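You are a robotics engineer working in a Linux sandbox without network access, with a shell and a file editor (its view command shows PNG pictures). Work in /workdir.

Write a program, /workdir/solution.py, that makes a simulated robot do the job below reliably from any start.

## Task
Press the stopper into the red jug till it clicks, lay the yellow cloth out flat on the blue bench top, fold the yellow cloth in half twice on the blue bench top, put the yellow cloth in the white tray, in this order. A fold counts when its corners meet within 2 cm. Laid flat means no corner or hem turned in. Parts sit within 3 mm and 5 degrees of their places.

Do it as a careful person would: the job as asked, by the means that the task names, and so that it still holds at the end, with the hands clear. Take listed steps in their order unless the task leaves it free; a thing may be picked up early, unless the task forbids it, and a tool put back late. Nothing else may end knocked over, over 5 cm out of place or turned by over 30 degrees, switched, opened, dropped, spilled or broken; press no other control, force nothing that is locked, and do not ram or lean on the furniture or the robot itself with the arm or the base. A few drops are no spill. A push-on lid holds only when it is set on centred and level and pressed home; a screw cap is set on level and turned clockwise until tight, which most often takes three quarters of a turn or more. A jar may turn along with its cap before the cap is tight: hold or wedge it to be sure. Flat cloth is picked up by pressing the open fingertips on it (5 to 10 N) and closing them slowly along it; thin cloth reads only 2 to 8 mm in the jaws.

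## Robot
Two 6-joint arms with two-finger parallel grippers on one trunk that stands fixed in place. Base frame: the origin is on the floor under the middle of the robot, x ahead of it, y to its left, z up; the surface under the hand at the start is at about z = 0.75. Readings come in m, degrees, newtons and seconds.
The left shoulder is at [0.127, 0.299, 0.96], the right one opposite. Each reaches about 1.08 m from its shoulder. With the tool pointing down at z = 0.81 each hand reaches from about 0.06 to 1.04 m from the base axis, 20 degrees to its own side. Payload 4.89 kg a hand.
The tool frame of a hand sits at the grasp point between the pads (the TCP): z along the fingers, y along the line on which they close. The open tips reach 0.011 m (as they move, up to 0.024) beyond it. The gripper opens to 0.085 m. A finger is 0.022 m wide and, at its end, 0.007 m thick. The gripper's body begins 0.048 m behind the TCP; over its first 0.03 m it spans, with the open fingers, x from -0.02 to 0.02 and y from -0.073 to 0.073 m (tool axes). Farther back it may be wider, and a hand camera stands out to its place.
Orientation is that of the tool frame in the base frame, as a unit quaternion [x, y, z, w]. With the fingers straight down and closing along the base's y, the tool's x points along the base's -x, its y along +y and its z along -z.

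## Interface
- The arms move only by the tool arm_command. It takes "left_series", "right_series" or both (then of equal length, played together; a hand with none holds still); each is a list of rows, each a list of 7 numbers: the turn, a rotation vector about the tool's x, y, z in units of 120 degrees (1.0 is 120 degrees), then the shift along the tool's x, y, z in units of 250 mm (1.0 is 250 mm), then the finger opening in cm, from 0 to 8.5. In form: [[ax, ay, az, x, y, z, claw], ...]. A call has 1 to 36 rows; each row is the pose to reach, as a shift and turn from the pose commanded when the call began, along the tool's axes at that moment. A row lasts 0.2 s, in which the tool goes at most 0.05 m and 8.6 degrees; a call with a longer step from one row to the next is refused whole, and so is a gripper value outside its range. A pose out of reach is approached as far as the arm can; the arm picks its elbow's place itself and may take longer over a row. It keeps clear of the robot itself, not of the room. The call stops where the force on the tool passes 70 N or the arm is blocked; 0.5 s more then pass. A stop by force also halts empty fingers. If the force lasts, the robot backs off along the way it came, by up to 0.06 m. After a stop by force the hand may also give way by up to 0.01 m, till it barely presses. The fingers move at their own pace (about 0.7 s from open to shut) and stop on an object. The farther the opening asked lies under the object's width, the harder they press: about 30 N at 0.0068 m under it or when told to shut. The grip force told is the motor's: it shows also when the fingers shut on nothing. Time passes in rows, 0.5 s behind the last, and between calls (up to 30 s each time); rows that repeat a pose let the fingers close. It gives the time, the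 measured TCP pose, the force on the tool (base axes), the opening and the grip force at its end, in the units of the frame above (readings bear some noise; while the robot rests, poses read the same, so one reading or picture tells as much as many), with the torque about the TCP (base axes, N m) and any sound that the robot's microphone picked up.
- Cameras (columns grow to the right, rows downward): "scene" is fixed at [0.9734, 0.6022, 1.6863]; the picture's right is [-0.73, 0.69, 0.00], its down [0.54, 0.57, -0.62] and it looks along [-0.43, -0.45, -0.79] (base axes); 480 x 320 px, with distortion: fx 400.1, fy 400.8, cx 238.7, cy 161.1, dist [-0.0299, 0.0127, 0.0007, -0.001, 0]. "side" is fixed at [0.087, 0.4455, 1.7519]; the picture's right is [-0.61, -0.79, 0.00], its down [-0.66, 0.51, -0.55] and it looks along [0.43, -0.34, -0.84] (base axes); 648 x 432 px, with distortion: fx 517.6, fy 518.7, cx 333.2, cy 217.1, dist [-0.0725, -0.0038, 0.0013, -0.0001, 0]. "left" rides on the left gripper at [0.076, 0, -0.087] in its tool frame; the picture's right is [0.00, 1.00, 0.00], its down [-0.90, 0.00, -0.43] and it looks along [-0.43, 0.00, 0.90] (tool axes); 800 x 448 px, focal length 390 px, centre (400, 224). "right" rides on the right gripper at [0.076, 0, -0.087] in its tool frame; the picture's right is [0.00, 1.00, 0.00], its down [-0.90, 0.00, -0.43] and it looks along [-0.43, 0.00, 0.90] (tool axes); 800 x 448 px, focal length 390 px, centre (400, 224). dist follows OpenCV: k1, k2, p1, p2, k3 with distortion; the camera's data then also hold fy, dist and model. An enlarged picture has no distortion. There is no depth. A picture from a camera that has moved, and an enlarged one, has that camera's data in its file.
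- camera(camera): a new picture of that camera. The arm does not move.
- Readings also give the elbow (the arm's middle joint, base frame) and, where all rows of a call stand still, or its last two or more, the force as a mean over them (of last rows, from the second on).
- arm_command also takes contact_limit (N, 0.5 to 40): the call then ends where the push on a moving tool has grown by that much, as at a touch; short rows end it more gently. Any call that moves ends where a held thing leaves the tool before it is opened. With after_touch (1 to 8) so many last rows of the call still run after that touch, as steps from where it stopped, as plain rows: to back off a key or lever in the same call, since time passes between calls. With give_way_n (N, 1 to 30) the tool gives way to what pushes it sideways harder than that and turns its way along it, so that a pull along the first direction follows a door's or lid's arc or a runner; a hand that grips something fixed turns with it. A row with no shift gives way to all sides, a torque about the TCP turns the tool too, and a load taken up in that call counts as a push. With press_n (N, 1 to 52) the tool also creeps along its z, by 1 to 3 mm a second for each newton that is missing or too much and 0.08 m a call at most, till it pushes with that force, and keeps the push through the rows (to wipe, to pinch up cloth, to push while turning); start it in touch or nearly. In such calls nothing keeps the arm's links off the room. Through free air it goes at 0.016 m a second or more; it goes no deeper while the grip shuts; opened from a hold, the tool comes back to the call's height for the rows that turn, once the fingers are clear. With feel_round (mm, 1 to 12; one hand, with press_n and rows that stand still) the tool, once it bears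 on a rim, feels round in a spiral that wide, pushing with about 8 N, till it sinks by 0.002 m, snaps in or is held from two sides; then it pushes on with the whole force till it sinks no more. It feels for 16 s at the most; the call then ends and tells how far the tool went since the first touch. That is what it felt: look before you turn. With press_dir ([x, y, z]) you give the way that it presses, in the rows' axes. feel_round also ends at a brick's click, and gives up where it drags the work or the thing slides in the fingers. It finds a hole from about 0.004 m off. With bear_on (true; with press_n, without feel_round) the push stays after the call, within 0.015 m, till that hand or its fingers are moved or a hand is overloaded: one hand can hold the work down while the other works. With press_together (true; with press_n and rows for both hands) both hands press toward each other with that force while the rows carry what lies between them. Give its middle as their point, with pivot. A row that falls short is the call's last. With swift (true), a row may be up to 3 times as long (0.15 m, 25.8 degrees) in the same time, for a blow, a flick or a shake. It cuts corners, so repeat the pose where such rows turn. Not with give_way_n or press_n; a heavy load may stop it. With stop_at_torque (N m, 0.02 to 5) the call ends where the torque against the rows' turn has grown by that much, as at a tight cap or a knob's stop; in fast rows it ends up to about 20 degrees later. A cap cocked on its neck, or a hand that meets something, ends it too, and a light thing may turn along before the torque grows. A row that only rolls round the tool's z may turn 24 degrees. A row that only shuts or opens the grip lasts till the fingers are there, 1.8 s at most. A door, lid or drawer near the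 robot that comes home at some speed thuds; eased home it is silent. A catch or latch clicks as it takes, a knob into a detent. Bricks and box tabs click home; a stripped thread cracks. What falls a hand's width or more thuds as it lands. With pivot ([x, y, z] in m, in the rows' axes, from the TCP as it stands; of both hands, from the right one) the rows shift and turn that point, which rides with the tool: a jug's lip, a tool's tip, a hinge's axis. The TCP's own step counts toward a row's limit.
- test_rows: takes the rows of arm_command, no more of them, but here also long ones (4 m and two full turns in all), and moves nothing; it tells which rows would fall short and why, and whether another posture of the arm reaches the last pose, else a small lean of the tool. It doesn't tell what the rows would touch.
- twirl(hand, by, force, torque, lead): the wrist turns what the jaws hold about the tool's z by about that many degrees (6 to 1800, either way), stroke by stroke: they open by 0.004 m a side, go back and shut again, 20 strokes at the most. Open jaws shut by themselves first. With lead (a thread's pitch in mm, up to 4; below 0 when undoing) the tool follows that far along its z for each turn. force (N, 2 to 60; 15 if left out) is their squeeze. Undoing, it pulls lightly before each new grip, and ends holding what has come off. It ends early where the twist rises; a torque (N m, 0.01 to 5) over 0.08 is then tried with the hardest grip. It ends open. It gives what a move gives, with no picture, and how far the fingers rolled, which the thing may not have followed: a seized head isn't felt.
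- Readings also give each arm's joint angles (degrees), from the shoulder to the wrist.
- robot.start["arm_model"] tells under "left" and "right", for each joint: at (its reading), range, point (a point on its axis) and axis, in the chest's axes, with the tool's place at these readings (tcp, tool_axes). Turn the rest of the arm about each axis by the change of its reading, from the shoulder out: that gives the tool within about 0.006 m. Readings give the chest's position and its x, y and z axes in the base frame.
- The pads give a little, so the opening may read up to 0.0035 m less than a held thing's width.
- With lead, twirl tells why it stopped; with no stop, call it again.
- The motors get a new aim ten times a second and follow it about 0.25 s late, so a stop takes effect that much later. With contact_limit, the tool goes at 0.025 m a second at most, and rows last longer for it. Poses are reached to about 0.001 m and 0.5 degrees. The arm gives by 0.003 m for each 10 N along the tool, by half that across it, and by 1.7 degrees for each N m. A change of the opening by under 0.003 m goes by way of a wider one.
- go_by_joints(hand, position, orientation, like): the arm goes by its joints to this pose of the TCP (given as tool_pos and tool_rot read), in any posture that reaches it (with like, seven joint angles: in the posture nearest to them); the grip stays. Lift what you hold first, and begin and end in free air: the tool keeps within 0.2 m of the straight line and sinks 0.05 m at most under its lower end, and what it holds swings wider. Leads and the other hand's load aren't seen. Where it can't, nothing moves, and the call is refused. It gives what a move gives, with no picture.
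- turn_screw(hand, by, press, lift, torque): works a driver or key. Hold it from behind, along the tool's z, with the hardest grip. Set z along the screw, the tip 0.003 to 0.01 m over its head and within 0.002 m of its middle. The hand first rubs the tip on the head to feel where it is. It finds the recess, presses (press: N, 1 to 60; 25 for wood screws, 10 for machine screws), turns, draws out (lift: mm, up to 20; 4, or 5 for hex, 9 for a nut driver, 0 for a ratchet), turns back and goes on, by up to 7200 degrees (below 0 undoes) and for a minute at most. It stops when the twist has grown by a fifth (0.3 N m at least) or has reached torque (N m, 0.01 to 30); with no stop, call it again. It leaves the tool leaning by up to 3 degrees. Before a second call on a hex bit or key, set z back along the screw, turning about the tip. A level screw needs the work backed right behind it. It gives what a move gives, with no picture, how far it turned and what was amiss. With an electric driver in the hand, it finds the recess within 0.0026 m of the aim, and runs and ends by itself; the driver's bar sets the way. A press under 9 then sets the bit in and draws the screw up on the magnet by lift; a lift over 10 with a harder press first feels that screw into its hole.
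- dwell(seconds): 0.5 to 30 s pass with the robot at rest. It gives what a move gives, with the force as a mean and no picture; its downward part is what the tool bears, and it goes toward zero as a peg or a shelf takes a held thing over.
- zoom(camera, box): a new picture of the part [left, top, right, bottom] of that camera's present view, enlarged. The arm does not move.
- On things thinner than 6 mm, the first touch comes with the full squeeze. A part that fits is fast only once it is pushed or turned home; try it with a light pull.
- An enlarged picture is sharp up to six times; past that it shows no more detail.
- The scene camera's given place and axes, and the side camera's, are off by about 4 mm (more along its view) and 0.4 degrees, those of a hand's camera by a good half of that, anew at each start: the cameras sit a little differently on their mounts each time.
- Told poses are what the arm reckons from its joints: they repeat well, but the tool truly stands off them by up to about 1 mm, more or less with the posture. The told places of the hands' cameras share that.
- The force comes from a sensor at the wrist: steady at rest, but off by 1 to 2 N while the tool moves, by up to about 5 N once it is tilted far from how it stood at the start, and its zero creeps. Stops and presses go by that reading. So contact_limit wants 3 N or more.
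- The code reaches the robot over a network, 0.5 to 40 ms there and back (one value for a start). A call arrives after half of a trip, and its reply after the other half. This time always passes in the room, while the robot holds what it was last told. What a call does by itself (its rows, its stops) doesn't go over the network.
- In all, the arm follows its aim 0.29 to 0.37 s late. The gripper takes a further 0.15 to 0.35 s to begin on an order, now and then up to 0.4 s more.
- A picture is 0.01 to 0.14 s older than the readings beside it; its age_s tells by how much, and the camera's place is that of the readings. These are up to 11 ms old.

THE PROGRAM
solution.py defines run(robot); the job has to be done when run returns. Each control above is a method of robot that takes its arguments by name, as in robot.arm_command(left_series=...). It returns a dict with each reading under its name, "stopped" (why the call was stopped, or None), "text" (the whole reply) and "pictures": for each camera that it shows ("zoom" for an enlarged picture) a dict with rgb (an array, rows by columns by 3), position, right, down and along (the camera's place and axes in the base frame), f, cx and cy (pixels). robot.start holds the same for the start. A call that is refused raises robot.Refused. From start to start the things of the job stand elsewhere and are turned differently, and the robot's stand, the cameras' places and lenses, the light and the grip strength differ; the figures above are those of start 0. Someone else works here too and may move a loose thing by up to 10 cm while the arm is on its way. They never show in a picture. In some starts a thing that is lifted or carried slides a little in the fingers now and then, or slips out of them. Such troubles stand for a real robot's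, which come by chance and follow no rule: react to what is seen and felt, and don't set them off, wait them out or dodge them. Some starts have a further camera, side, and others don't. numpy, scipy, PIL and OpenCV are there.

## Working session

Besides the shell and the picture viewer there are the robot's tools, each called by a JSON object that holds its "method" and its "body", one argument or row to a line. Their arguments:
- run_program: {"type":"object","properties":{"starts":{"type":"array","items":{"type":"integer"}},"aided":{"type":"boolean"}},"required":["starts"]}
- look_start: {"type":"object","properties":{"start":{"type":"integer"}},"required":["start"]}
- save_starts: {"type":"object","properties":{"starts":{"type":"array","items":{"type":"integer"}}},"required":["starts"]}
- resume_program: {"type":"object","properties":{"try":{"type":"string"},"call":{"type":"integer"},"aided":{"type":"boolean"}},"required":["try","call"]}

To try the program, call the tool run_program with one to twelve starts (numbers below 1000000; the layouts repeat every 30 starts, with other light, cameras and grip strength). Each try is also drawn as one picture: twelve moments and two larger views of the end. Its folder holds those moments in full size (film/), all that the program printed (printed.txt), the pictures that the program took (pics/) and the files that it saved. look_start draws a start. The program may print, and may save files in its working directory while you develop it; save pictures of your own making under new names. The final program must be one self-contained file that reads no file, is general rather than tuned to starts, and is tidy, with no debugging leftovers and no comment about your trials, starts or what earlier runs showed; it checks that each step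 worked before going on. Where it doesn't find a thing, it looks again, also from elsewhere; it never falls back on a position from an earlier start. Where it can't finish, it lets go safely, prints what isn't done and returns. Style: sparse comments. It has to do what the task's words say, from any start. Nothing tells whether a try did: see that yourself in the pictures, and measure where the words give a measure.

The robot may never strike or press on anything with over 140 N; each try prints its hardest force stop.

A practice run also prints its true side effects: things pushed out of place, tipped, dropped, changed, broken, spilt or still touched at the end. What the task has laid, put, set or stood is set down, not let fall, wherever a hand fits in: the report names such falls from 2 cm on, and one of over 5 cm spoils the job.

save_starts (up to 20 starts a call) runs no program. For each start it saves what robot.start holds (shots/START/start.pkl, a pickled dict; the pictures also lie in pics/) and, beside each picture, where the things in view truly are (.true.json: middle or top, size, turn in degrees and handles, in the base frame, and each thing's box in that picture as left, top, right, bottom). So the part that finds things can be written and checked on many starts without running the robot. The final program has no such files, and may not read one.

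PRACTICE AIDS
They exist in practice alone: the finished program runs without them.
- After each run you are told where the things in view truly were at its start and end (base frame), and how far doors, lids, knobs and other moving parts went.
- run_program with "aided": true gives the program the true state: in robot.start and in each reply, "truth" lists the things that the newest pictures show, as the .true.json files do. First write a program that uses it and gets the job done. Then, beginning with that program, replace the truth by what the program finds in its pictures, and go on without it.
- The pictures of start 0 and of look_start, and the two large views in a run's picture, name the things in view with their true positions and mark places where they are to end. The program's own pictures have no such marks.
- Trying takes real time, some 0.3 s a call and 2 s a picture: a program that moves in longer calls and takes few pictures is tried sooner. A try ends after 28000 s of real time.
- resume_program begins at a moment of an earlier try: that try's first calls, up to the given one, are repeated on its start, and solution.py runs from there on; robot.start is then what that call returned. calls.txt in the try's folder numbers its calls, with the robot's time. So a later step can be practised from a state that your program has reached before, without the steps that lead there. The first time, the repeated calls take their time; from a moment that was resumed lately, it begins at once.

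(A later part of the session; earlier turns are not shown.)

```bash
cd /workdir; cat src/shape.py src/arm.py
```

```text
SIDE = 0.335
CELL = 0.028


Side = namedtuple("Side", "start middle out length ragged missing")


class Outline:
    """The cloth's outline on the bench, counter-clockwise in steps of 2 mm."""

    STEP = 0.002

    def __init__(self, cams, middle, half, bench, res=0.001, z=BENCH_Z + 0.002):
        m = self.map = Map(cams, middle, half, res, z)
        field = m.seen & inside(m.xy, bench, -0.03)
        core = largest(opened((m.yellow > 0.3) & field, int(0.005 / res) | 1))
        near = cv2.distanceTransform((~core).astype(np.uint8), cv2.DIST_L2, 3) * res < 0.014
        warm = (m.rgb[..., 0] - m.rgb[..., 2]) / (m.light + 8) > 0.17
        jug = opened((m.red > 0.45) & (m.yellow < 0.1), int(0.013 / res) | 1)
        warm &= ~ndimage.binary_dilation(jug, iterations=int(0.003 / res)) & inside(m.xy, bench, 0.004)
        self.mask = ndimage.binary_fill_holes(largest(opened(core | (warm & near & field), 3)))
        self.area = self.mask.sum() * res ** 2
        self.found = self.area > 0.0015
        if not self.found:
            return
        rim = max(cv2.findContours(self.mask.astype(np.uint8), cv2.RETR_EXTERNAL, cv2.CHAIN_APPROX_NONE)[0], key=len)[:, 0, ::-1]
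        if cv2.contourArea(np.ascontiguousarray(rim), True) < 0:
            rim = rim[::-1]
        line = ndimage.gaussian_filter1d(m.place(rim), 1.5, axis=0, mode="wrap")
        run = np.r_[0, np.cumsum(norm(np.diff(line, axis=0)))]
        marks = np.arange(0, run[-1], self.STEP)
        self.points = np.stack([np.interp(marks, run, line[:, k]) for k in (0, 1)], 1)
        hidden = cv2.distanceTransform(np.pad(m.seen, 1).astype(np.uint8), cv2.DIST_L2, 3)[1:-1, 1:-1] * res
        self.cut = ndimage.map_coordinates(hidden, m.cell(self.points).T, order=0) < 0.004
        self.whole = not self.cut.any()
        self.middle = m.xy[self.mask].mean(0)

    def arms(self, length):
        k = int(round(length / self.STEP))
        return np.roll(self.points, -k, 0) - self.points, np.roll(self.points, k, 0) - self.points

    def angle(self, length):
        a, b = self.arms(length)
        return np.degrees(np.arctan2(a[:, 0] * b[:, 1] - a[:, 1] * b[:, 0], (a * b).sum(1))) % 360

    def inward(self, i, length=0.024):
        a, _ = self.arms(length)
        return turned(unit(a[i]), self.angle(length)[i] / 2)

    def covers(self, xy):
        return ndimage.map_coordinates(self.mask.astype(np.uint8), self.map.cell(np.atleast_2d(xy)).T, order=0) > 0

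    def stretch(self, i, first, last):
        return self.points[np.arange(i + first, i + last, 1 if last > first else -1) % len(self.points)]

    def tips(self):
        """Indices of the convex corners."""
        sharp = (self.angle(0.012) + self.angle(0.024)) / 2
        peak = (sharp == ndimage.minimum_filter1d(sharp, 17, mode="wrap")) & (sharp < 150)
        return np.flatnonzero(peak & (ndimage.maximum_filter1d(self.cut, 9, mode="wrap") == 0))

    def hems(self, i, length=0.04):
        """Lines fitted to both sides of a tip: where they meet, their directions and how rough they are."""
        lines = []
        for sign in (1, -1):
            p = self.stretch(i, 3 * sign, int(length / self.STEP) * sign)
            _, s, axes = np.linalg.svd(p - p.mean(0), full_matrices=False)
            lines.append((p.mean(0), axes[0] * np.sign(axes[0] @ (p[-1] - p[0])), s[1] / np.sqrt(len(p))))
        (p, a, ra), (q, b, rb) = lines
        t = np.linalg.lstsq(np.c_[a, -b], q - p, rcond=0.05)[0]
        return p + t[0] * a, a, b, max(ra, rb)

    def cornerness(self, i):
        """How much a tip looks like one of the cloth's own corners, 0 to 1."""
        meet, a, b, rough = self.hems(i, 0.026)
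        spread = bearing(b) - bearing(a)
        off = spread % 360 - 88
        blunt = norm(self.stretch(i, -4, 5) - meet).min()
        return float(np.exp(-(off / (16 if off > 0 else 30)) ** 2 - (max(blunt - 0.002, 0) / 0.002) ** 2 - (rough / 0.0012) ** 2))

    def grip(self, i, toward, corner=False):
        """Where to pinch by this point of the outline: across the hem that runs toward the other hand."""
        if corner or self.cornerness(i) > 0.3:
            meet, a, b, _ = self.hems(i, 0.045)
            hem, across = (a, turned(a, 90)) if a @ toward > b @ toward else (b, turned(b, -90))
            if norm(meet - self.points[i]) > 0.005:
                meet = self.points[i]
            return dict(edge=meet, hem=hem, axis=across, xy=meet + CELL * across + 0.014 * hem)
        return dict(edge=self.points[i], axis=self.inward(i), xy=self.points[i] + 0.03 * self.inward(i))

    def nearest(self, xy):
        return self.points[norm(self.points - xy).argmin()]

    def quad(self):
        """The four corners of the rectangle that the outline comes nearest to, each side fitted by itself."""
        box = cv2.boxPoints(cv2.minAreaRect(self.points.astype(np.float32))).astype(float)
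        if cv2.contourArea(box.astype(np.float32), True) < 0:
            box = box[::-1]
        ends = [norm(self.points - c).argmin() for c in box]
        lines = []
        for i, j in zip(ends, np.roll(ends, -1)):
            n = max((j - i) % len(self.points), 8)
            p = self.stretch(i, n // 8, n - n // 8)
            vx, vy, x, y = cv2.fitLine(p.astype(np.float32), cv2.DIST_L1, 0, 1e-4, 1e-3).ravel()
            lines.append((np.array([x, y]), np.array([vx, vy])))
        corners = []
        for (p, a), (q, b) in zip(lines[-1:] + lines, lines):
            corners.append(p + a * np.linalg.lstsq(np.c_[a, -b], q - p, rcond=0.05)[0][0])
        return np.array(corners, float)

    def sides(self):
        """For each side of the quad: how far the outline strays from it, and how far it keeps from its first corner."""
        q, sides = self.quad(), []
        for a, b in zip(q, np.roll(q, -1, 0)):
            gaps = [norm(self.points - a - (b - a) * t).min() for t in np.linspace(0, 1, 21)]
            sides.append(Side(a, (a + b) / 2, turned(unit(b - a), -90), norm(b - a), max(gaps[2:-2]), gaps[0]))
        return sides

    def reach(self, xy, way):
        """How far the cloth goes on from this point."""
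        run = np.arange(0, 0.4, self.STEP)
        return run[self.covers(xy + run[:, None] * way).argmin()]


class Arm:
    """Joint model of one arm, for reach and clearance checks."""

    def __init__(self, start, hand):
        m = start["arm_model"][hand]
        chest, axes = np.array(start["chest position"]), np.array(start["chest axes"])
        self.keep = [i for i, r in enumerate(m["range"]) if r[1] > r[0]]
        self.at = np.radians(m["at"])[self.keep]
        self.range = np.radians(m["range"])[self.keep]
        self.point = np.array(m["point"])[self.keep] @ axes + chest
        self.axis = np.array([unit(a) for a in np.array(m["axis"])[self.keep] @ axes])
        self.tcp = np.array(m["tcp"]) @ axes + chest
        self.tool = Rotation.from_quat(start[hand + "_tool_rot"]).as_matrix()
        self.cross = np.array([np.cross(np.eye(3), a) for a in self.axis])

    def forward(self, q):
        R, t = np.eye(3), np.zeros(3)
        points, axes = [], []
        for p, a, K, d in zip(self.point, self.axis, self.cross, q - self.at):
            points.append(R @ p + t)
            axes.append(R @ a)
            R = R @ (np.eye(3) + np.sin(d) * K + (1 - np.cos(d)) * K @ K)
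            t = points[-1] - R @ p
        return R @ self.tcp + t, R @ self.tool, np.array(points), np.array(axes)

    def solve(self, p, r, q):
        goal = r.as_matrix()
        for _ in range(40):
            tcp, R, points, axes = self.forward(q)
            err = np.r_[p - tcp, 0.3 * cv2.Rodrigues(goal @ R.T)[0].ravel()]
            if np.linalg.norm(err) < 5e-4:
                return q if q[2] > np.radians(14) and abs(np.sin(q[4])) > 0.25 else None
            J = np.vstack([np.cross(axes, tcp - points).T, 0.3 * axes.T])
            dq = J.T @ np.linalg.solve(J @ J.T + 1e-4 * np.eye(6), err)
            q = np.clip(q + dq * min(1, 0.4 / np.abs(dq).max()), self.range[:, 0], self.range[:, 1])
        return None

    def spheres(self, q, claw):
        """Rows of x, y, z and radius that cover the arm from the elbow down."""
        tcp, R, points, _ = self.forward(q)
        elbow, wrist1, wrist2 = points[2:5]
        hub = tcp - 0.242 * R[:, 2]
        balls = [(*(elbow + (wrist1 - elbow) * t), 0.045) for t in np.linspace(0, 1, 8)]
        balls += [(*elbow, 0.07), (*wrist1, 0.055), (*(wrist1 + wrist2) / 2, 0.045), (*wrist2, 0.048), (*hub, 0.048)]
        balls += [(*(tcp - d * R[:, 2]), 0.043) for d in (0.09, 0.13, 0.18)]
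        balls += [(*(tcp + R @ [0.076, 0, -0.087]), 0.032)]
        for side in (-1, 1):
            balls += [(*(tcp + R @ [0, side * (claw / 200 + out), z]), r)
                      for out, z, r in ((0.004, 0.01, 0.013), (0.014, -0.02, 0.018), (0.012, -0.05, 0.022))]
        return np.array(balls)
```

```bash
cd /workdir; cat src/body.py src/jug.py
```

```text
class Failed(Exception):
    pass


class Unsafe(Failed):
    pass


class Body:
    """Motion in the base frame. A pose is (position, (yaw, pitch, roll), claw in cm)."""

    def __init__(self, robot):
        self.robot = robot
        self.now = robot.start
        self.claw = {h: 8.5 for h in HANDS}
        self.arms = {h: Arm(robot.start, h) for h in HANDS}
        self.bench = None
        self.tray = None
        self.jug = None
        self.handle = None
        self.clicked = False

    def pos(self, hand):
        return np.array(self.now[hand + "_tool_pos"], float)

    def rot(self, hand):
        return Rotation.from_quat(self.now[hand + "_tool_rot"])

    def gap(self, hand):
        return float(self.now[hand + "_finger_gap"])

    def force(self, hand):
        return np.array(self.now[hand + "_contact_force"], float)

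    def joints(self, hand):
        return np.radians(self.now[hand + "_joint angles"])[self.arms[hand].keep]

    def attitude(self, hand):
        """Yaw, pitch and roll, with the yaw counted as the wrist has wound it."""
        a, q = angles(self.rot(hand)), np.degrees(self.joints(hand))
        wound = (q[0] - q[5]) * self.arms[hand].axis[0, 2]
        a[0] = wound + wrap(a[0] - wound)
        return a

    def solve(self, hand, p, a):
        a, q = np.r_[a, 0, 0][:3], self.joints(hand)
        q[5] = q[0] - np.radians(a[0]) * self.arms[hand].axis[0, 2]
        return self.arms[hand].solve(p, down(*a), q)

    def call(self, name, **args):
        reply = getattr(self.robot, name)(**args)
        if "left_tool_pos" in reply:
            self.now = reply
        self.clicked |= "snap" in reply["text"]
        return reply

    def look(self, camera):
        return Cam(self.call("camera", camera=camera)["pictures"][camera], self.claw.get(camera))

    def zoom(self, camera, box):
        return Cam(self.call("zoom", camera=camera, box=[int(round(b)) for b in box])["pictures"]["zoom"])

    def rows(self, hand, poses):
        p0, r0 = self.pos(hand), self.rot(hand).inv()
        return [[*((r0 * down(*a)).as_rotvec(degrees=True) / 120).tolist(), *(r0.apply(p - p0) / 0.25).tolist(), float(c)]
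                for p, a, c in poses]

    def play(self, tracks, **options):
        n = len(next(iter(tracks.values())))
        for i in range(0, n, 36):
            part = {h: t[i:i + 36] for h, t in tracks.items()}
            reply = self.call("arm_command", **{h + "_series": self.rows(h, t) for h, t in part.items()}, **options)
            for h, t in part.items():
                self.claw[h] = t[-1][2]
            if reply["stopped"]:
                break
        return reply

    def plan(self, legs, step=0.042, turn=7.5):
        """Cuts legs, each {hand: pose} with None for 'as it is', into rows."""
        state = {h: (self.pos(h), self.attitude(h), self.claw[h]) for h in HANDS if any(h in leg for leg in legs)}
        tracks = {h: [] for h in state}
        for leg in legs:
            goal, n = {}, leg.get("rows", 1)
            for h, old in state.items():
                p, a, c = (o if v is None else v for o, v in zip(old, tuple(leg.get(h, ())) + (None,) * 3))
                goal[h] = (np.array(p, float), np.r_[a, 0, 0][:3].astype(float), c)
                n = max(n, norm(goal[h][0] - old[0]) / leg.get("step", step), norm(goal[h][1] - old[1]) / turn)
            n = int(np.ceil(n))
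            for h, (p0, a0, c0) in state.items():
                p1, a1, c1 = goal[h]
                for t in np.arange(1, n + 1) / n:
                    tracks[h].append((p0 + (p1 - p0) * t, a0 + (a1 - a0) * t, c0 + (c1 - c0) * t if leg.get("ease") else c1))
                tracks[h] += [tracks[h][-1]] * leg.get("rest", 0)
            state = goal
        return tracks

    def room(self, balls, near=None):
        """The least gap between these spheres and the walls or the jug."""
        p, r = balls[:, :3], balls[:, 3]
        gaps = [1.0]
        if self.bench is not None:
            gaps += [(p[:, 1] - r - self.bench[0, 1]).min() + 0.01, (self.bench[1, 0] - p[:, 0] - r).min() - 0.02]
        if self.tray is not None and near != "tray":
            middle, half, turn = self.tray[:3]
            out = norm(np.maximum(np.abs(turned(p[:, :2] - middle, -turn)) - half, 0))
            gaps.append((np.hypot(out, np.maximum(p[:, 2] - TRAY_RIM, 0)) - r).min() - 0.004)
        if self.jug is not None and near != "jug":
            posts = [(self.jug, 0.037, JUG_TOP - 0.07), (self.jug, 0.028, JUG_TOP - 0.025)]
            if self.handle is None:
                posts += [(self.jug, 0.065, JUG_TOP - 0.065)]
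            else:
                posts += [(self.jug + d * heading(self.handle), 0.016, JUG_TOP - 0.03) for d in (0.047, -0.03)]
            for xy, radius, top in posts:
                gaps.append((np.hypot(norm(p[:, :2] - xy), np.maximum(p[:, 2] - top, 0)) - radius - r).min())
        return min(gaps)

    def safe(self, tracks, near=None, margin=0.006):
        """Whether all rows are in reach and clear of the walls, the jug and the other arm."""
        q = {h: self.joints(h) for h in HANDS}
        balls = {h: self.arms[h].spheres(q[h], self.claw[h]) for h in HANDS}

        def gap():
            a, b = balls.values()
            between = (norm(a[:, None, :3] - b[None, :, :3]) - a[:, None, 3] - b[None, :, 3]).min()
            return min(between - 0.01, *(self.room(balls[h], near) for h in tracks))

        least = min(margin, gap() - 0.002)
        for row in zip(*tracks.values()):
            for h, (p, a, claw) in zip(tracks, row):
                q[h] = self.arms[h].solve(p, down(*a), q[h])
                if q[h] is None:
                    self.why = ("reach", h, p, a)
                    return False
                balls[h] = self.arms[h].spheres(q[h], claw)
            if gap() < least:
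                self.why = ("gap", gap(), [self.room(balls[h], near) for h in tracks], row)
                return False
        return True

    def go(self, *legs, step=0.042, turn=7.5, near=None, **options):
        tracks = self.plan(legs, step, turn)
        if not self.safe(tracks, near):
            raise Unsafe("no clear way for the arm", self.why)
        return self.play(tracks, **options)

    def move(self, hand, p=None, a=None, claw=None, rows=1, rest=0, **options):
        return self.go({hand: (p, a, claw), "rows": rows, "rest": rest}, **options)

    def within_reach(self, hand, p, a):
        """The point, drawn toward the shoulder as far as the arm needs."""
        arm, p = self.arms[hand], np.array(p, float)
        for _ in range(30):
            q = self.solve(hand, p, a)
            if q is not None and q[2] > np.radians(20):
                break
            p[:2] += 0.012 * unit(arm.point[0, :2] - p[:2])
        return p

    def route(self, goals, then=(), floor=BENCH_Z + 0.11):
        """Legs that bring the hands to their goals over whatever stands between, or None."""
        for height in (floor, JUG_TOP + 0.05, JUG_TOP + 0.11):
            for turn_late in (False, True):
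                rise, cross = {}, {}
                for h, (p, a, claw) in goals.items():
                    here, now = self.pos(h), self.attitude(h)
                    a = now if a is None else a
                    if here[2] < height - 0.005 and (norm(here[:2] - p[:2]) > 0.02 or abs(now[0] - np.ravel(a)[0]) > 10):
                        rise[h] = (self.within_reach(h, at(here, height), now),)
                        cross[h] = (self.within_reach(h, at(p, max(height, p[2])), a), None if turn_late else a, claw)
                    elif here[2] >= height - 0.005:
                        cross[h] = (self.within_reach(h, at(p, max(height, p[2])), a), None if turn_late else a, claw)
                legs = [leg for leg in (rise, cross) if leg] + [dict(goals, rest=1)]
                if self.safe(self.plan(legs + list(then))):
                    return legs
        return None

    def travel(self, goals, **options):
        legs = self.route(goals, **options)
        if legs is None:
            raise Unsafe("no clear way for the arm", self.why)
        return self.go(*legs)


class Bench(Body):
    """Finds the things on the bench."""

    def __init__(self, robot):
        super().__init__(robot)
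        self.views = []
        self.lens_error = np.zeros(2)

    def aside(self, hand):
        y = 0.5 if hand == "left" else max(self.bench[0, 1] + 0.15, -0.48)
        return np.array([0.46, y, JUG_TOP + 0.11]), (0, 0, 0), 8.5

    def survey(self, ahead=0.64, left=0.0):
        goals = {"left": (np.array([ahead, 0.27 + left, 1.2]), (0, -22), None),
                 "right": (np.array([ahead, -0.14 + min(left, 0) / 2, 1.2]), (0, -22), 8.5)}
        self.travel({h: (self.within_reach(h, p, a), a, c) for h, (p, a, c) in goals.items()})
        self.views = [self.look(h) for h in HANDS]
        return self.views

    def search(self, find, what):
        """Looks from one place after another till find makes something of the pictures."""
        for place in (None, (0.64, 0), (0.52, 0.13), (0.76, 0.1), (0.52, -0.12), (0.76, -0.1)):
            try:
                views = self.views if place is None else self.survey(*place)
            except Unsafe:
                continue
            for cam in views:
                found = find(cam)
                if found is not None:
                    return found
        raise Failed(f"the {what} was not found")

    def overview(self):
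        first = [Cam(self.robot.start["pictures"][h], 8.5) for h in HANDS]
        self.bench = self.search(lambda cam: find_bench(first + self.views), "blue bench top")
        self.bench[1, 0] = max(self.bench[1, 0], self.bench[0, 0] + BENCH_DEPTH)

        def tray(cam):
            found = find_tray(cam, self.bench)
            return found if found is not None and found[1].min() > 0.08 else None

        self.tray = self.search(tray, "white tray")


class JugWork(Bench):
    HAND = "left"

    def __init__(self, robot):
        super().__init__(robot)
        self.stoppered = False
        self.home = None

    def free_yaw(self, xy, z, claw, prefer=0.0):
        """The yaw nearest to the preferred one that leaves the most room at this place."""
        arm, options = self.arms[self.HAND], []
        for yaw in np.arange(-135, 136, 15.0):
            q = self.solve(self.HAND, at(xy, z), yaw)
            if q is not None:
                options.append((min(self.room(arm.spheres(q, claw)), 0.035) - 0.00005 * abs(yaw - prefer), yaw))
        if not options:
            raise Failed("the stopper is out of reach")
        return max(options)[1]

    def seen_at(self, xy):
        return xy - turned(self.lens_error, self.attitude(self.HAND)[0])

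    def neck_from(self, xy, yaw):
        """Looks down on the jug: the picture and the neck's place in it. Notes whether the stopper sits there."""
        self.travel({self.HAND: (at(xy, JUG_TOP + 0.08), yaw, 8.5), "right": self.aside("right")})
        cam = self.look(self.HAND)
        mouth = find_mouth(cam, xy)
        knob, score = find_stopper(cam, xy, 0.13, JUG_TOP - STOPPER_H)
        self.stoppered = mouth is None and score > 0.8
        self.log("neck", mouth, knob, score)
        return cam, knob if self.stoppered else mouth

    def locate_jug(self):
        """Looks at the neck from two opposite sides, which also tells how the camera sits."""
        def red(cam):
            return max(filter(None, (find_red(c, self.bench) for c in self.views)), key=lambda f: f[1], default=None)

        for _ in range(4):
            guess = self.search(red, "red jug")[0]
            self.views, self.jug, self.handle = [], guess, None
            first, neck = self.neck_from(guess, -90)
            if neck is not None and norm(neck - guess) > 0.035:
                first, neck = self.neck_from(neck, -90)
            if neck is None:
                continue
            second, again = self.neck_from(2 * neck - self.pos(self.HAND)[:2], 90)
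            if again is not None and norm(again - neck) < 0.016:
                self.jug = (neck + again) / 2
                self.lens_error = turned((again - neck) / 2, -90)
                self.handle = find_handle([first, second], self.jug)
                return
        raise Failed("the jug's mouth was not found")

    def check_jug(self):
        """Ends above the jug, lined up with its handle, and sure of where it stands."""
        for _ in range(3):
            if self.handle is not None:
                neck = self.neck_from(self.jug, wrap(self.handle, 180))[1]
                if neck is not None and norm(self.seen_at(neck) - self.jug) < 0.008:
                    self.jug = self.seen_at(neck)
                    return
            self.views = []
            self.locate_jug()
        raise Failed("the jug was not found again")

    def stopper_in_view(self, cam):
        xy, score = find_stopper(cam, self.bench.mean(0), (self.bench[1] - self.bench[0]) / 2, bench=self.bench)
        return xy if score > 0.82 and (self.jug is None or norm(xy - self.jug) > 0.05) else None

    def take_stopper(self, xy):
        hand, grip_z = self.HAND, BENCH_Z + STOPPER_H + 0.001
        for _ in range(6):
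            if xy is None:
                self.views = []
                xy = self.search(self.stopper_in_view, "stopper")
            yaw = self.free_yaw(xy, grip_z, 7.5, self.attitude(hand)[0])
            self.travel({hand: (at(xy, BENCH_Z + 0.12), yaw, 7.5)})
            found, score = find_stopper(self.look(hand), xy, 0.12, bench=self.bench)
            if score < 0.8:
                xy = None
                continue
            moved, xy = norm(found - xy) > 0.02, self.seen_at(found)
            if moved:
                continue
            self.go({hand: (at(xy, grip_z + 0.04),)}, {hand: (at(xy, grip_z),), "step": 0.014})
            self.move(hand, claw=3.8)
            if abs(self.gap(hand) - 2 * STOPPER_R) < 0.005:
                return
            self.go({hand: (None, None, 7.5)}, {hand: (at(xy, BENCH_Z + 0.12),)})
        raise Failed("the stopper could not be picked up")

    def set_stopper(self):
        """Sets the held stopper into the mouth; False if it was lost on the way."""
        hand = self.HAND
        seat = self.pos(hand)[2] - BENCH_Z + MOUTH_Z - 0.004
        self.move(hand, at(self.pos(hand), seat + 0.08))
        for _ in range(5):
            if self.gap(hand) > 2 * STOPPER_R - 0.006:
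                self.move(hand, at(self.jug, seat + 0.08), rest=1, near="jug")
            if self.gap(hand) < 2 * STOPPER_R - 0.006:
                return False
            mouth = find_mouth(self.look(hand), self.jug)
            self.log("mouth", None if mouth is None else self.seen_at(mouth) - self.jug)
            if mouth is None:
                self.views = []
                self.jug, self.handle = self.search(lambda cam: find_red(cam, self.bench), "red jug")[0], None
                continue
            off, self.jug = norm(self.seen_at(mouth) - self.jug), self.seen_at(mouth)
            if off > 0.008:
                self.handle = None
            if off < 0.003:
                break
        else:
            raise Failed("the jug's mouth was not found")
        self.move(hand, at(self.jug, seat + 0.022), rest=1, near="jug")
        self.move(hand, at(self.jug, seat - 0.018), step=0.003, contact_limit=4, near="jug")
        self.log("touch", self.pos(hand)[2] - seat)
        if self.pos(hand)[2] > seat + 0.007:
            self.move(hand, rows=3, press_n=8, feel_round=4, near="jug")
        self.move(hand, claw=6.5, near="jug")
        self.move(hand, at(self.jug, JUG_TOP + 0.08), near="jug")
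        return True

    def push_stopper(self):
        """Presses on the stopper with the shut fingertips; True if it has clicked home."""
        hand = self.HAND
        self.move(hand, at(self.jug, JUG_TOP + 0.045), None, 0.0, rest=3, near="jug")
        self.move(hand, at(self.jug, JUG_TOP + 0.018), step=0.004, contact_limit=4, near="jug")
        if self.force(hand)[2] > 1 or self.now["stopped"]:
            self.move(hand, rows=5, press_n=25, near="jug")
        home = abs(self.pos(hand)[2] - JUG_TOP - 0.025) < 0.0015
        self.log("top", self.pos(hand)[2], self.clicked)
        self.move(hand, at(self.jug, JUG_TOP + 0.08), near="jug")
        return self.clicked or home

    def stopper_jug(self):
        xy = self.search(self.stopper_in_view, "stopper")
        self.locate_jug()
        for _ in range(5):
            if not self.stoppered:
                self.take_stopper(xy)
                xy, self.clicked = None, False
                self.set_stopper()
            self.check_jug()
            if self.stoppered and self.push_stopper():
                return
        raise Failed("the stopper did not click home")

    def shift_jug(self, goal, handle=None):
        """Carries the jug just above the bench, along its front edge, till it is seen to stand at the goal."""
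        hand, grip_z = self.HAND, BENCH_Z + 0.175
        for _ in range(5):
            self.check_jug()
            self.home = self.home or (self.jug, self.handle)
            turn = 0 if handle is None else wrap(handle - self.handle)
            if norm(self.jug - goal) < 0.015 and abs(turn) < 12:
                return
            lane = np.array([self.bench[0, 0] + 0.085, min(self.jug[1], goal[1])])
            lane[0] = min(lane[0], max(self.jug[0], goal[0]))
            way = [lane, goal] if abs(self.jug[1] - goal[1]) > 0.05 else [goal]
            yaw = self.attitude(hand)[0] + turn
            self.move(hand, at(self.jug, grip_z), None, 8.5, step=0.025, near="jug", rest=1)
            self.move(hand, claw=3.0, near="jug")
            self.go({hand: (at(self.jug, grip_z + 0.006),)}, *({hand: (at(xy, grip_z + 0.006), yaw)} for xy in way), step=0.024, near="jug")
            held = not self.now["stopped"] and self.gap(hand) > 0.04
            if held:
                self.move(hand, at(goal, grip_z - 0.004), step=0.003, contact_limit=4, near="jug")
            self.log("jug down", held, self.pos(hand)[2] - grip_z)
            self.jug, self.handle = self.pos(hand)[:2], self.handle + turn if held else None
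            self.go({hand: (None, None, 8.5)}, {hand: (at(self.jug, JUG_TOP + 0.08),)}, near="jug")
        raise Failed("the jug could not be moved")

    def park_jug(self):
        self.shift_jug(np.array([self.bench[0, 0] + 0.065, self.bench[1, 1] - 0.07]))

    def return_jug(self):
        if self.home:
            self.shift_jug(*self.home)
```

```bash
cd /workdir; cat src/cloth.py src/flat.py
```

```text
TOUCH_Z = BENCH_Z + 0.025
JAWS = 4.0
WIDE = 8.5
SIGN = {"left": 1, "right": -1}
AHEAD = np.array([1.0, 0.0])


def touch_z(jaws):
    """The height of the tool when fingertips this far apart rest on the bench."""
    return TOUCH_Z - 0.011 * (jaws / 8.5) ** 2


class ClothHands(JugWork):
    """Ways to see, pinch, hang and slide the cloth."""

    def __init__(self, robot):
        super().__init__(robot)
        self.cloth = None

    def choose_site(self):
        self.edge = self.bench[0, 0]
        self.tray_side = self.tray[0][1] + self.tray[1].max()
        self.site = np.array([max(self.edge + 0.045, 0.5) + SIDE / 2, max(self.tray_side + 0.26, -0.02)])

    def view(self, middle, hand="left", half=0.32, z=1.2):
        other = HANDS[hand == "left"]
        p = self.within_reach(hand, at(middle + [-0.29 * (z - BENCH_Z), 0.02 * SIGN[hand]], z), 0)
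        self.travel({hand: (p, (0, 0, 0), 8.5), other: self.aside(other)})
        cams = [self.look(hand)]
        shape = Outline(cams, middle, half, self.bench)
        for pitch in (16, -16):
            if not shape.found or ((shape.points[shape.cut, 0] - p[0] - 0.05) * pitch > 0).any():
                self.move(hand, p + [0.0016 * pitch, 0, 0.0017 * pitch], (0, pitch), rest=1)
                cams.append(self.look(hand))
                shape = Outline(cams, middle, half, self.bench)
        self.log("view", shape.area / SIDE ** 2, shape.found and (shape.whole, shape.middle))
        save(f"view{self.ncall:03d}", cams)
        return shape

    def see_cloth(self):
        def anywhere(cam):
            shape = Outline(cam, self.bench.mean(0), (self.bench[1] - self.bench[0]) / 2, self.bench, 0.002)
            return shape.middle if shape.area > 0.006 else None

        for again in (True, True, False):
            if self.cloth is None:
                self.cloth, self.views = self.search(anywhere, "yellow cloth"), []
            shape = self.view(self.cloth)
            off = norm(shape.middle - self.cloth) if shape.found else 1
            self.cloth = shape.middle if shape.found else None
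            if shape.found and (off < (0.09 if shape.whole else 0.03) or not again):
                return shape
        raise Failed("the yellow cloth was not found")

    def best_yaw(self, hand, axis, turn=0.0):
        """Of the yaws that close the fingers along this axis, the one that suits the wrist now and after the turn."""
        best = -35 * SIGN[hand]
        options = wrap(bearing(axis) - 90, 180) + np.array([-180, 0, 180])
        return min(options, key=lambda y: abs(y + turn - best) + 3 * max(abs(y - best) - 120, 0))

    def closer(self, hand, grip):
        """The grip, set right by a look from just above it; None if the cloth is not there."""
        cam = self.look(hand)
        save(f"hover{self.ncall:03d}{hand}", cam)
        shape = Outline(cam, grip["edge"], 0.08, self.bench, 0.0005)
        if not shape.found or norm(shape.nearest(grip["edge"]) - grip["edge"]) > 0.02:
            self.log("not there", hand)
            return None
        if "hem" in grip:
            tips = [i for i in shape.tips() if norm(shape.points[i] - grip["edge"]) < 0.015]
            if tips:
                new = shape.grip(max(tips, key=shape.cornerness), grip["hem"], True)
                offset = -turned(self.lens_error, self.attitude(hand)[0]) * (hand == self.HAND)
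                if norm(new["xy"] - grip["xy"]) < 0.015:
                    return dict(grip, xy=new["xy"] + offset)
        return grip

    def holding(self, hands):
        return [h for h in hands if self.gap(h) > 0.0009]

    def hover(self, grips, jaws=JAWS):
        return {h: (at(g["xy"], TOUCH_Z + 0.07), g["yaw"], jaws) for h, g in grips.items()}

    def lower(self, grips, jaws=JAWS):
        return [{h: (at(g["xy"], TOUCH_Z + 0.03),) for h, g in grips.items()},
                {"step": 0.012, **{h: (at(g["xy"], touch_z(jaws) + 0.007),) for h, g in grips.items()}}]

    def pinch(self, grips, jaws=JAWS, press=9, least=0.0009):
        """Pinches the cloth up at these places; lets go again unless every hand has it."""
        self.travel(self.hover(grips, jaws))
        fine = {h: self.closer(h, g) for h, g in grips.items()}
        if None in fine.values():
            return False
        grips = fine if self.safe(self.plan(self.lower(fine, jaws))) else grips
        self.go(*self.lower(grips, jaws))
        settle = [{"rows": 4, **{h: () for h in grips}}]
        for claw in np.linspace(jaws, 0, 2 if jaws <= JAWS else 5)[1:]:
            self.go(*settle, {"rows": 2, "ease": True, **{h: (None, None, claw) for h in grips}}, press_n=press)
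            settle = []
        weak = [h for h in grips if self.now[h + "_gripper_force"] < 4 and self.gap(h) < 0.004]
        if weak:
            self.go({h: (None, None, 0.55) for h in weak}, {h: (None, None, 0.0) for h in weak}, press_n=3)
        self.log("pinched", [(self.gap(h), self.now[h + "_gripper_force"]) for h in grips], weak)
        self.go({"step": 0.015, **{h: (self.pos(h) + 0.04 * UP,) for h in grips}})
        self.log("lifted", [(self.gap(h), self.now[h + "_gripper_force"]) for h in grips], self.now["stopped"])
        if all(self.gap(h) > least for h in grips):
            return True
        self.go({"step": 0.015, **{h: (at(g["xy"], TOUCH_Z + 0.005),) for h, g in grips.items()}})
        self.release(grips)
        return False

    def release(self, hands, jaws=JAWS, near=None):
        self.go({h: (None, None, jaws) for h in hands}, near=near)
        self.go({"step": 0.02, **{h: (self.pos(h) - self.rot(h).apply([0, 0, 0.06]),) for h in hands}}, near=near)

    def carry(self, *legs, **options):
        """Goes on to the last leg's end also if the cloth slips from a hand on the way."""
        if self.go(*legs, **options)["stopped"]:
            self.log("stopped", self.now["stopped"])
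            self.go(legs[-1], **options)

    def drape(self, grips, middle, along, way, drop, least=0.0, height=0.004):
        """Legs that hang the cloth between both hands, and a function for those that lay it down along the way."""
        line = grips["left"]["xy"] - grips["right"]["xy"]
        mid, turn = grips["right"]["xy"] + line / 2, wrap(bearing(along) - bearing(line))
        width = max(norm(line) - 0.005, least)
        end = middle + way * (drop / 2 - 0.01)
        hang, top = end - way * (drop + 0.055), TOUCH_Z + drop + 0.028
        final = {h: g["yaw"] + turn + g.get("twist", 0) for h, g in grips.items()}
        pitch = 30 * np.clip((hang[0] + abs(along[0]) * width / 2 + 0.4 * (top - 1.1) - 0.7) / 0.15, 0, 1)
        rise = []
        for t in (0.25, 0.5, 0.75, 1):
            c, half = mid + (hang - mid) * t * t, turned(unit(line), turn * t) * width / 2
            z = TOUCH_Z + 0.04 + (top - TOUCH_Z - 0.04) * min(1, 1.4 * t)
            rise.append({h: (at(c + s * half, z), (grips[h]["yaw"] + (final[h] - grips[h]["yaw"]) * t, pitch * min(1, 1.6 * t)))
                         for h, s in SIGN.items()})

        def lay(width, shift=0.0):
            def both(xy, z, pitch):
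                return {h: (at(xy + along * (s * width / 2 + shift), z), (final[h], pitch)) for h, s in SIGN.items()}

            last = 150 * max(end[0] - 0.84, 0)
            return [both(hang, top, pitch), both(end - 0.015 * way, TOUCH_Z + max(height, 0.025), last),
                    dict(both(end, TOUCH_Z + height, last), step=0.012)]

        return rise, lay, width

    def can_drape(self, grips, rise, legs, jaws=JAWS):
        shut = {h: (None, None, 0.0) for h in grips}
        leave = {h: (legs[-1][h][0] + [0.01, 0, 0.07], None, JAWS) for h in grips}
        return self.route(self.hover(grips, jaws), self.lower(grips, jaws) + [shut] + rise + legs + [leave])

    def stretch(self, widest):
        """Draws the hands apart till the cloth is taut; how far apart they then are."""
        line = self.pos("left") - self.pos("right")
        extra = unit(line) * (widest - norm(line)) / 2
        legs = {h: (self.pos(h) + s * extra,) for h, s in SIGN.items()}
        if len(self.holding(HANDS)) == 2 and self.safe(self.plan([legs])):
            self.go(legs, step=0.005, contact_limit=3)
        self.log("taut", norm(self.pos("left") - self.pos("right")))
        return norm(self.pos("left") - self.pos("right"))

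    def rub(self, strokes, jaws, press=4):
        """Presses the fingertips on the cloth and slides them through these strokes, each a list of {hand: (xy, yaw)}."""
        def pose(step, lift):
            return {h: (at(xy, lift[h] + touch_z(jaws[h])), yaw, jaws[h]) for h, (xy, yaw) in step.items()}

        first, last = strokes[0][0], strokes[-1][-1]
        level = {z: dict.fromkeys(first, z) for z in (0, 0.004, 0.05)}
        sketch = [pose(step, level[0]) for stroke in strokes for step in stroke[::3] + stroke[-1:]]
        legs = self.route(pose(first, level[0.05]), sketch + [pose(last, level[0.05])])
        if legs is None:
            return False
        self.go(*legs)
        self.go(pose(first, level[0.004]), step=0.012)
        self.go({"rows": 4, **{h: () for h in first}}, press_n=press)
        for stroke in strokes:
            for i in range(0, len(stroke), 30):
                lift = {h: self.pos(h)[2] - touch_z(jaws[h]) for h in first}
                self.play(self.plan([pose(step, lift) for step in stroke[i:i + 30]]), press_n=press)
            self.log("rubbed", self.now["stopped"])
        self.go({h: (self.pos(h) + 0.05 * UP,) for h in first}, step=0.02)
        return True

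    def slide(self, stations, radius):
        """Slides the cloth under both hands. A station is the point between them and the bearing from right to left."""
        strokes = []
        for (c0, a0), (c1, a1) in zip(stations, stations[1:]):
            n = int(np.ceil(max(abs(a1 - a0) / 4, norm(c1 - c0) / 0.012, 1)))
            path = [(c0 + (c1 - c0) * t, a0 + (a1 - a0) * t) for t in np.linspace(0, 1, n + 1)]
            strokes.append([{h: (c + s * radius * heading(a), a - 90 - 90 * s) for h, s in SIGN.items()} for c, a in path])
        return self.rub(strokes, dict.fromkeys(HANDS, 6.0))


class Spreading(ClothHands):
    """Gets the cloth flat: hangs it from its corners till it is roughly open, then tidies it on the bench."""

    def __init__(self, robot):
        super().__init__(robot)
        self.chance = np.random.default_rng(0)
        self.hints, self.trailing = [], None

    def trail(self, shape):
        """Lifts the cloth by one tip and draws it out along the bench."""
        rated = {i: -0.3 for i in np.flatnonzero(shape.angle(0.03) < 178)[::15]}
        rated.update({i: shape.cornerness(i) for i in shape.tips()})
        order = sorted(rated, key=lambda i: rated[i] + self.chance.uniform(0, 0.2), reverse=True)
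        for i, hand in ((i, h) for i in order for h in HANDS):
            inward, side = shape.inward(i), SIGN[hand]
            grip = dict(edge=shape.points[i], xy=shape.points[i] + 0.033 * inward, yaw=self.best_yaw(hand, inward))
            end = self.within_reach(hand, at(self.site + [-0.02, -0.13 * side], TOUCH_Z + 0.06), 0)
            start = self.within_reach(hand, at(end[:2] + [0, 0.45 if hand == "left" else -0.3], 1.19), 0)
            legs = [{hand: (self.within_reach(hand, at(grip["xy"], 1.1), grip["yaw"]),)}, {hand: (start, 0)},
                    {hand: (at(end, TOUCH_Z + 0.006),), "step": 0.03}]
            other = HANDS[hand == "left"]
            way = self.route({other: self.aside(other), **self.hover({hand: grip})}, self.lower({hand: grip}) + legs)
            if way:
                break
        else:
            return False
        self.log("trail", hand, grip["xy"], rated[i])
        self.go(*way)
        if not self.pinch({hand: grip}):
            return False
        self.carry(*legs)
        self.release([hand])
        self.hints, self.trailing, self.cloth = [(end[:2], rated[i])], np.array([0.0, side]), self.site
        return True

    def pairs(self, shape, doubt):
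        """Pairs of outline points, the likeliest neighbouring corners first."""
        tips = shape.tips()
        rated = {i: -0.1 for i in np.flatnonzero(shape.angle(0.03) < 178)[::12] if not shape.cut[i]}
        rated.update({i: shape.cornerness(i) for i in tips})
        if len(tips):
            for xy, sure in self.hints:
                i = min(tips, key=lambda i: norm(shape.points[i] - xy))
                if norm(shape.points[i] - xy) < 0.06:
                    rated[i] = 0.7 * max(rated[i], sure)
            if self.trailing is not None:
                i = max(tips, key=lambda i: shape.points[i] @ self.trailing)
                rated[i] = max(rated[i], 0.7)
        pairs = []
        luck = {i: self.chance.uniform(0, doubt) for i in rated}
        for i, j in ((i, j) for i in rated for j in rated if i < j):
            d = norm(shape.points[i] - shape.points[j])
            fresh = 0 if self.trailing is None else ((shape.points[i] + shape.points[j]) / 2 - shape.middle) @ self.trailing
            if 0.15 < d < 0.48:
                fit = 4 * max(SIDE - 0.02 - d, 0) + min(30 * max(d - SIDE - 0.02, 0), 1.5)
                pairs.append((rated[i] + rated[j] + rated[i] * rated[j] - fit + luck[i] + luck[j]
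                              + fresh * (8 if shape.area > 0.7 * SIDE ** 2 else 2), i, j))
        return [(i, j, rated[i], rated[j]) if shape.points[i, 1] > shape.points[j, 1] else (j, i, rated[j], rated[i])
                for _, i, j in sorted(pairs, reverse=True)]

    def spread(self, shape, doubt):
        """Hangs the cloth from two corners and lays it down so that the held hem is not turned over."""
        for i, j, *sure in self.pairs(shape, doubt)[:30]:
            line = unit(shape.points[i] - shape.points[j])
            grips = {"left": shape.grip(i, -line), "right": shape.grip(j, line)}
            turn = wrap(90 - bearing(grips["left"]["xy"] - grips["right"]["xy"]))
            lies = 0
            for h, g in grips.items():
                g["twist"] = wrap(-turn - bearing(g["axis"]), 180) * (1 if "hem" in g else 0.5)
                g["yaw"] = self.best_yaw(h, g["axis"], turn + g["twist"])
                lies += turned(g["axis"], turn)[0] * (2 if "hem" in g else 1)
            way = -AHEAD if lies > 0 else AHEAD
            rise, lay, width = self.drape(grips, self.site + 0.025 * way, heading(90), way, SIDE - CELL, 0.24, 0.03)
            if self.can_drape(grips, rise, lay(width)):
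                break
        else:
            return False
        self.log("spread", way, shape.points[i], shape.points[j], np.round(sure, 2), ["hem" in g for g in grips.values()])
        if not self.pinch(grips):
            return False
        self.carry(*rise)
        taut = self.stretch(0.44) - 0.008
        legs = lay(taut, max(0, self.tray_side + 0.08 + taut / 2 - self.site[1]))
        self.carry(*(legs if self.safe(self.plan(legs)) else lay(width)), step=0.03)
        self.hints = [(self.pos(h)[:2] + 0.03 * way, c) for h, c in zip(HANDS, sure)]
        self.trailing, self.cloth = -way, self.site
        self.log("laid", [(self.gap(h), self.now[h + "_gripper_force"]) for h in grips])
        self.release(HANDS)
        return True

    def smooth(self, shape, way, length=0.065):
        """Presses on the two corners that lie this way and slides the cloth along, which draws out what is tucked under behind."""
        side = max(shape.sides(), key=lambda s: s.out @ way)
        along = turned(side.out, 90) * np.sign(side.out[0])
        middle = side.middle - 0.045 * side.out
        radius = min(shape.reach(middle, along), shape.reach(middle, -along)) - 0.03
        self.log("smooth", side.out, radius)
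        return radius > 0.07 and self.slide([(middle, bearing(along)), (middle + length * side.out, bearing(along))], radius)

    def swivel(self, shape, turn, goal):
        """Turns the cloth on the bench and brings its middle to the goal."""
        middle = shape.quad().mean(0)
        for line in 90 - turn / 2 + np.array([0, 15, -15]):
            radius = min(shape.reach(middle, heading(line)), shape.reach(middle, -heading(line)), 0.18) - 0.035
            if radius > 0.07 and self.slide([(middle, line), (goal, line + turn)], radius):
                self.cloth = goal
                return True
        return False

    def comb(self, shape, side, over=0.1):
        """Slides this side out over the bench's front edge and back, so that what is tucked under it falls open."""
        along = turned(side.out, -90)
        middle, line = side.middle - (over + 0.05) * side.out, bearing(along)
        middle = middle + along * (shape.reach(middle, along) - shape.reach(middle, -along)) / 2
        radius = min(shape.reach(middle, along) - 0.035, 0.13)
        ready = np.array([self.edge + over + 0.09, self.site[1]])
        stations = [(middle, line), (ready, 90), (ready - [0.14, 0], 90), (ready + [0.035, 0], 90)]
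        self.log("comb", side.out, radius)
        if radius > 0.07 and self.slide(stations, radius):
            self.cloth = ready + [0.035, 0]
            return True
        return False

    def sweep(self, corner, outward):
        """Skims a fingertip out over this corner, just above the cloth, to turn down what stands up."""
        for hand in HANDS[::1 if corner[1] > self.site[1] else -1]:
            other, z = HANDS[hand == "left"], TOUCH_Z + 0.003
            start, end = corner - 0.085 * outward, corner + 0.015 * outward
            legs = [{hand: (at(start, z),), "step": 0.012}, {hand: (at(end, z),), "step": 0.01}, {hand: (at(end, z + 0.05),)}]
            way = self.route({hand: (at(start, z + 0.05), self.best_yaw(hand, outward), 0.0), other: self.aside(other)}, legs)
            if way:
                self.log("sweep", corner)
                self.go(*way)
                self.go(*legs)
                return

    def is_flat(self, shape):
        sides = shape.sides()
        self.log("flat?", *(f"{bearing(s.out):.0f}:{s.length * 1000:.0f}/{s.ragged * 1000:.0f}/{s.missing * 1000:.0f}" for s in sides))
        return shape.whole and all(s.length > SIDE - 0.015 and s.ragged < 0.009 and s.missing < 0.012 for s in sides)

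    def tidy(self, shape):
        """Works on the worst side, one after another; the cloth's outline once it is flat, else None."""
        wound, combed, swept = 0.0, [], []
        if self.trailing is not None and self.trailing[0] and self.smooth(shape, self.trailing):
            shape = self.see_cloth()
        for _ in range(12):
            if self.is_flat(shape):
                return shape
            if shape.area < 0.6 * SIDE ** 2:
                return None
            sides = shape.sides()

            def times(done, out):
                return sum(abs(wrap(bearing(out) - wound - d)) < 40 for d in done)

            def worth(k):
                s = sides[k]
                flaw = max(s.ragged, s.missing, sides[(k + 1) % 4].missing) + 0.5 * max(SIDE - 0.008 - sides[k - 1].length, 0)
                return flaw * 0.3 ** times(combed, s.out) * (1 - 0.001 * abs(wrap(180 - bearing(s.out))))

            bad = [(s.start, unit(s.out + sides[k - 1].out)) for k, s in enumerate(sides)
                   if s.missing > 0.012 and times(combed, s.out) + times(combed, sides[k - 1].out)]
            bad = [(corner, out) for corner, out in bad if not times(swept, out)]
            side = sides[max(range(4), key=worth)]
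            turn = wrap(180 - bearing(side.out))
            if bad:
                swept.append(bearing(bad[0][1]) - wound)
                self.sweep(*bad[0])
            elif times(combed, side.out) > 1:
                return None
            elif abs(turn) > 40:
                self.log("swivel", turn)
                turn = np.clip(turn, -90, 90)
                wound += turn * self.swivel(shape, turn, np.array([max(self.edge + 0.21, 0.6), self.site[1]]))
            else:
                combed.append(bearing(side.out) - wound)
                wound += turn * self.comb(shape, side)
            self.hints, self.trailing = [], None
            shape = self.see_cloth()
        return None

    def lay_flat(self, tries=25):
        best, doubt = 0, 0.1
        for _ in range(tries):
            try:
                shape = self.see_cloth()
                if shape.area > 0.68 * SIDE ** 2:
                    shape = self.tidy(shape)
                    if shape:
                        return shape
                    shape, best = self.see_cloth(), 0
                doubt = 0.1 if shape.area > best + 0.05 * SIDE ** 2 else min(doubt + 0.2, 0.9)
                best = max(0.95 * best, shape.area)
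                heaped = shape.area < 0.4 * SIDE ** 2 and (self.trailing is None or doubt > 0.6 and self.trailing[0])
                if heaped and self.trail(shape) or self.spread(shape, doubt):
                    continue
                self.log("no spread")
                if shape.area < 0.5 * SIDE ** 2 and doubt > 0.4:
                    self.trail(self.see_cloth())
            except Unsafe as e:
                self.log("UNSAFE", e)
                self.let_go()
        raise Failed("the cloth could not be laid flat")

    def let_go(self):
        """Lowers what the hands hold onto the bench and draws them back."""
        hands = [h for h in self.holding(HANDS) if self.claw[h] < 1]
        if hands:
            self.play(self.plan([{h: (at(self.pos(h), TOUCH_Z + 0.02), self.attitude(h)[0]) for h in hands}], 0.03), contact_limit=10)
        self.play(self.plan([{h: (None, None, max(self.claw[h], JAWS)) for h in HANDS},
                             {h: (at(self.pos(h), max(self.pos(h)[2], TOUCH_Z + 0.08)),) for h in HANDS}], 0.03))
```

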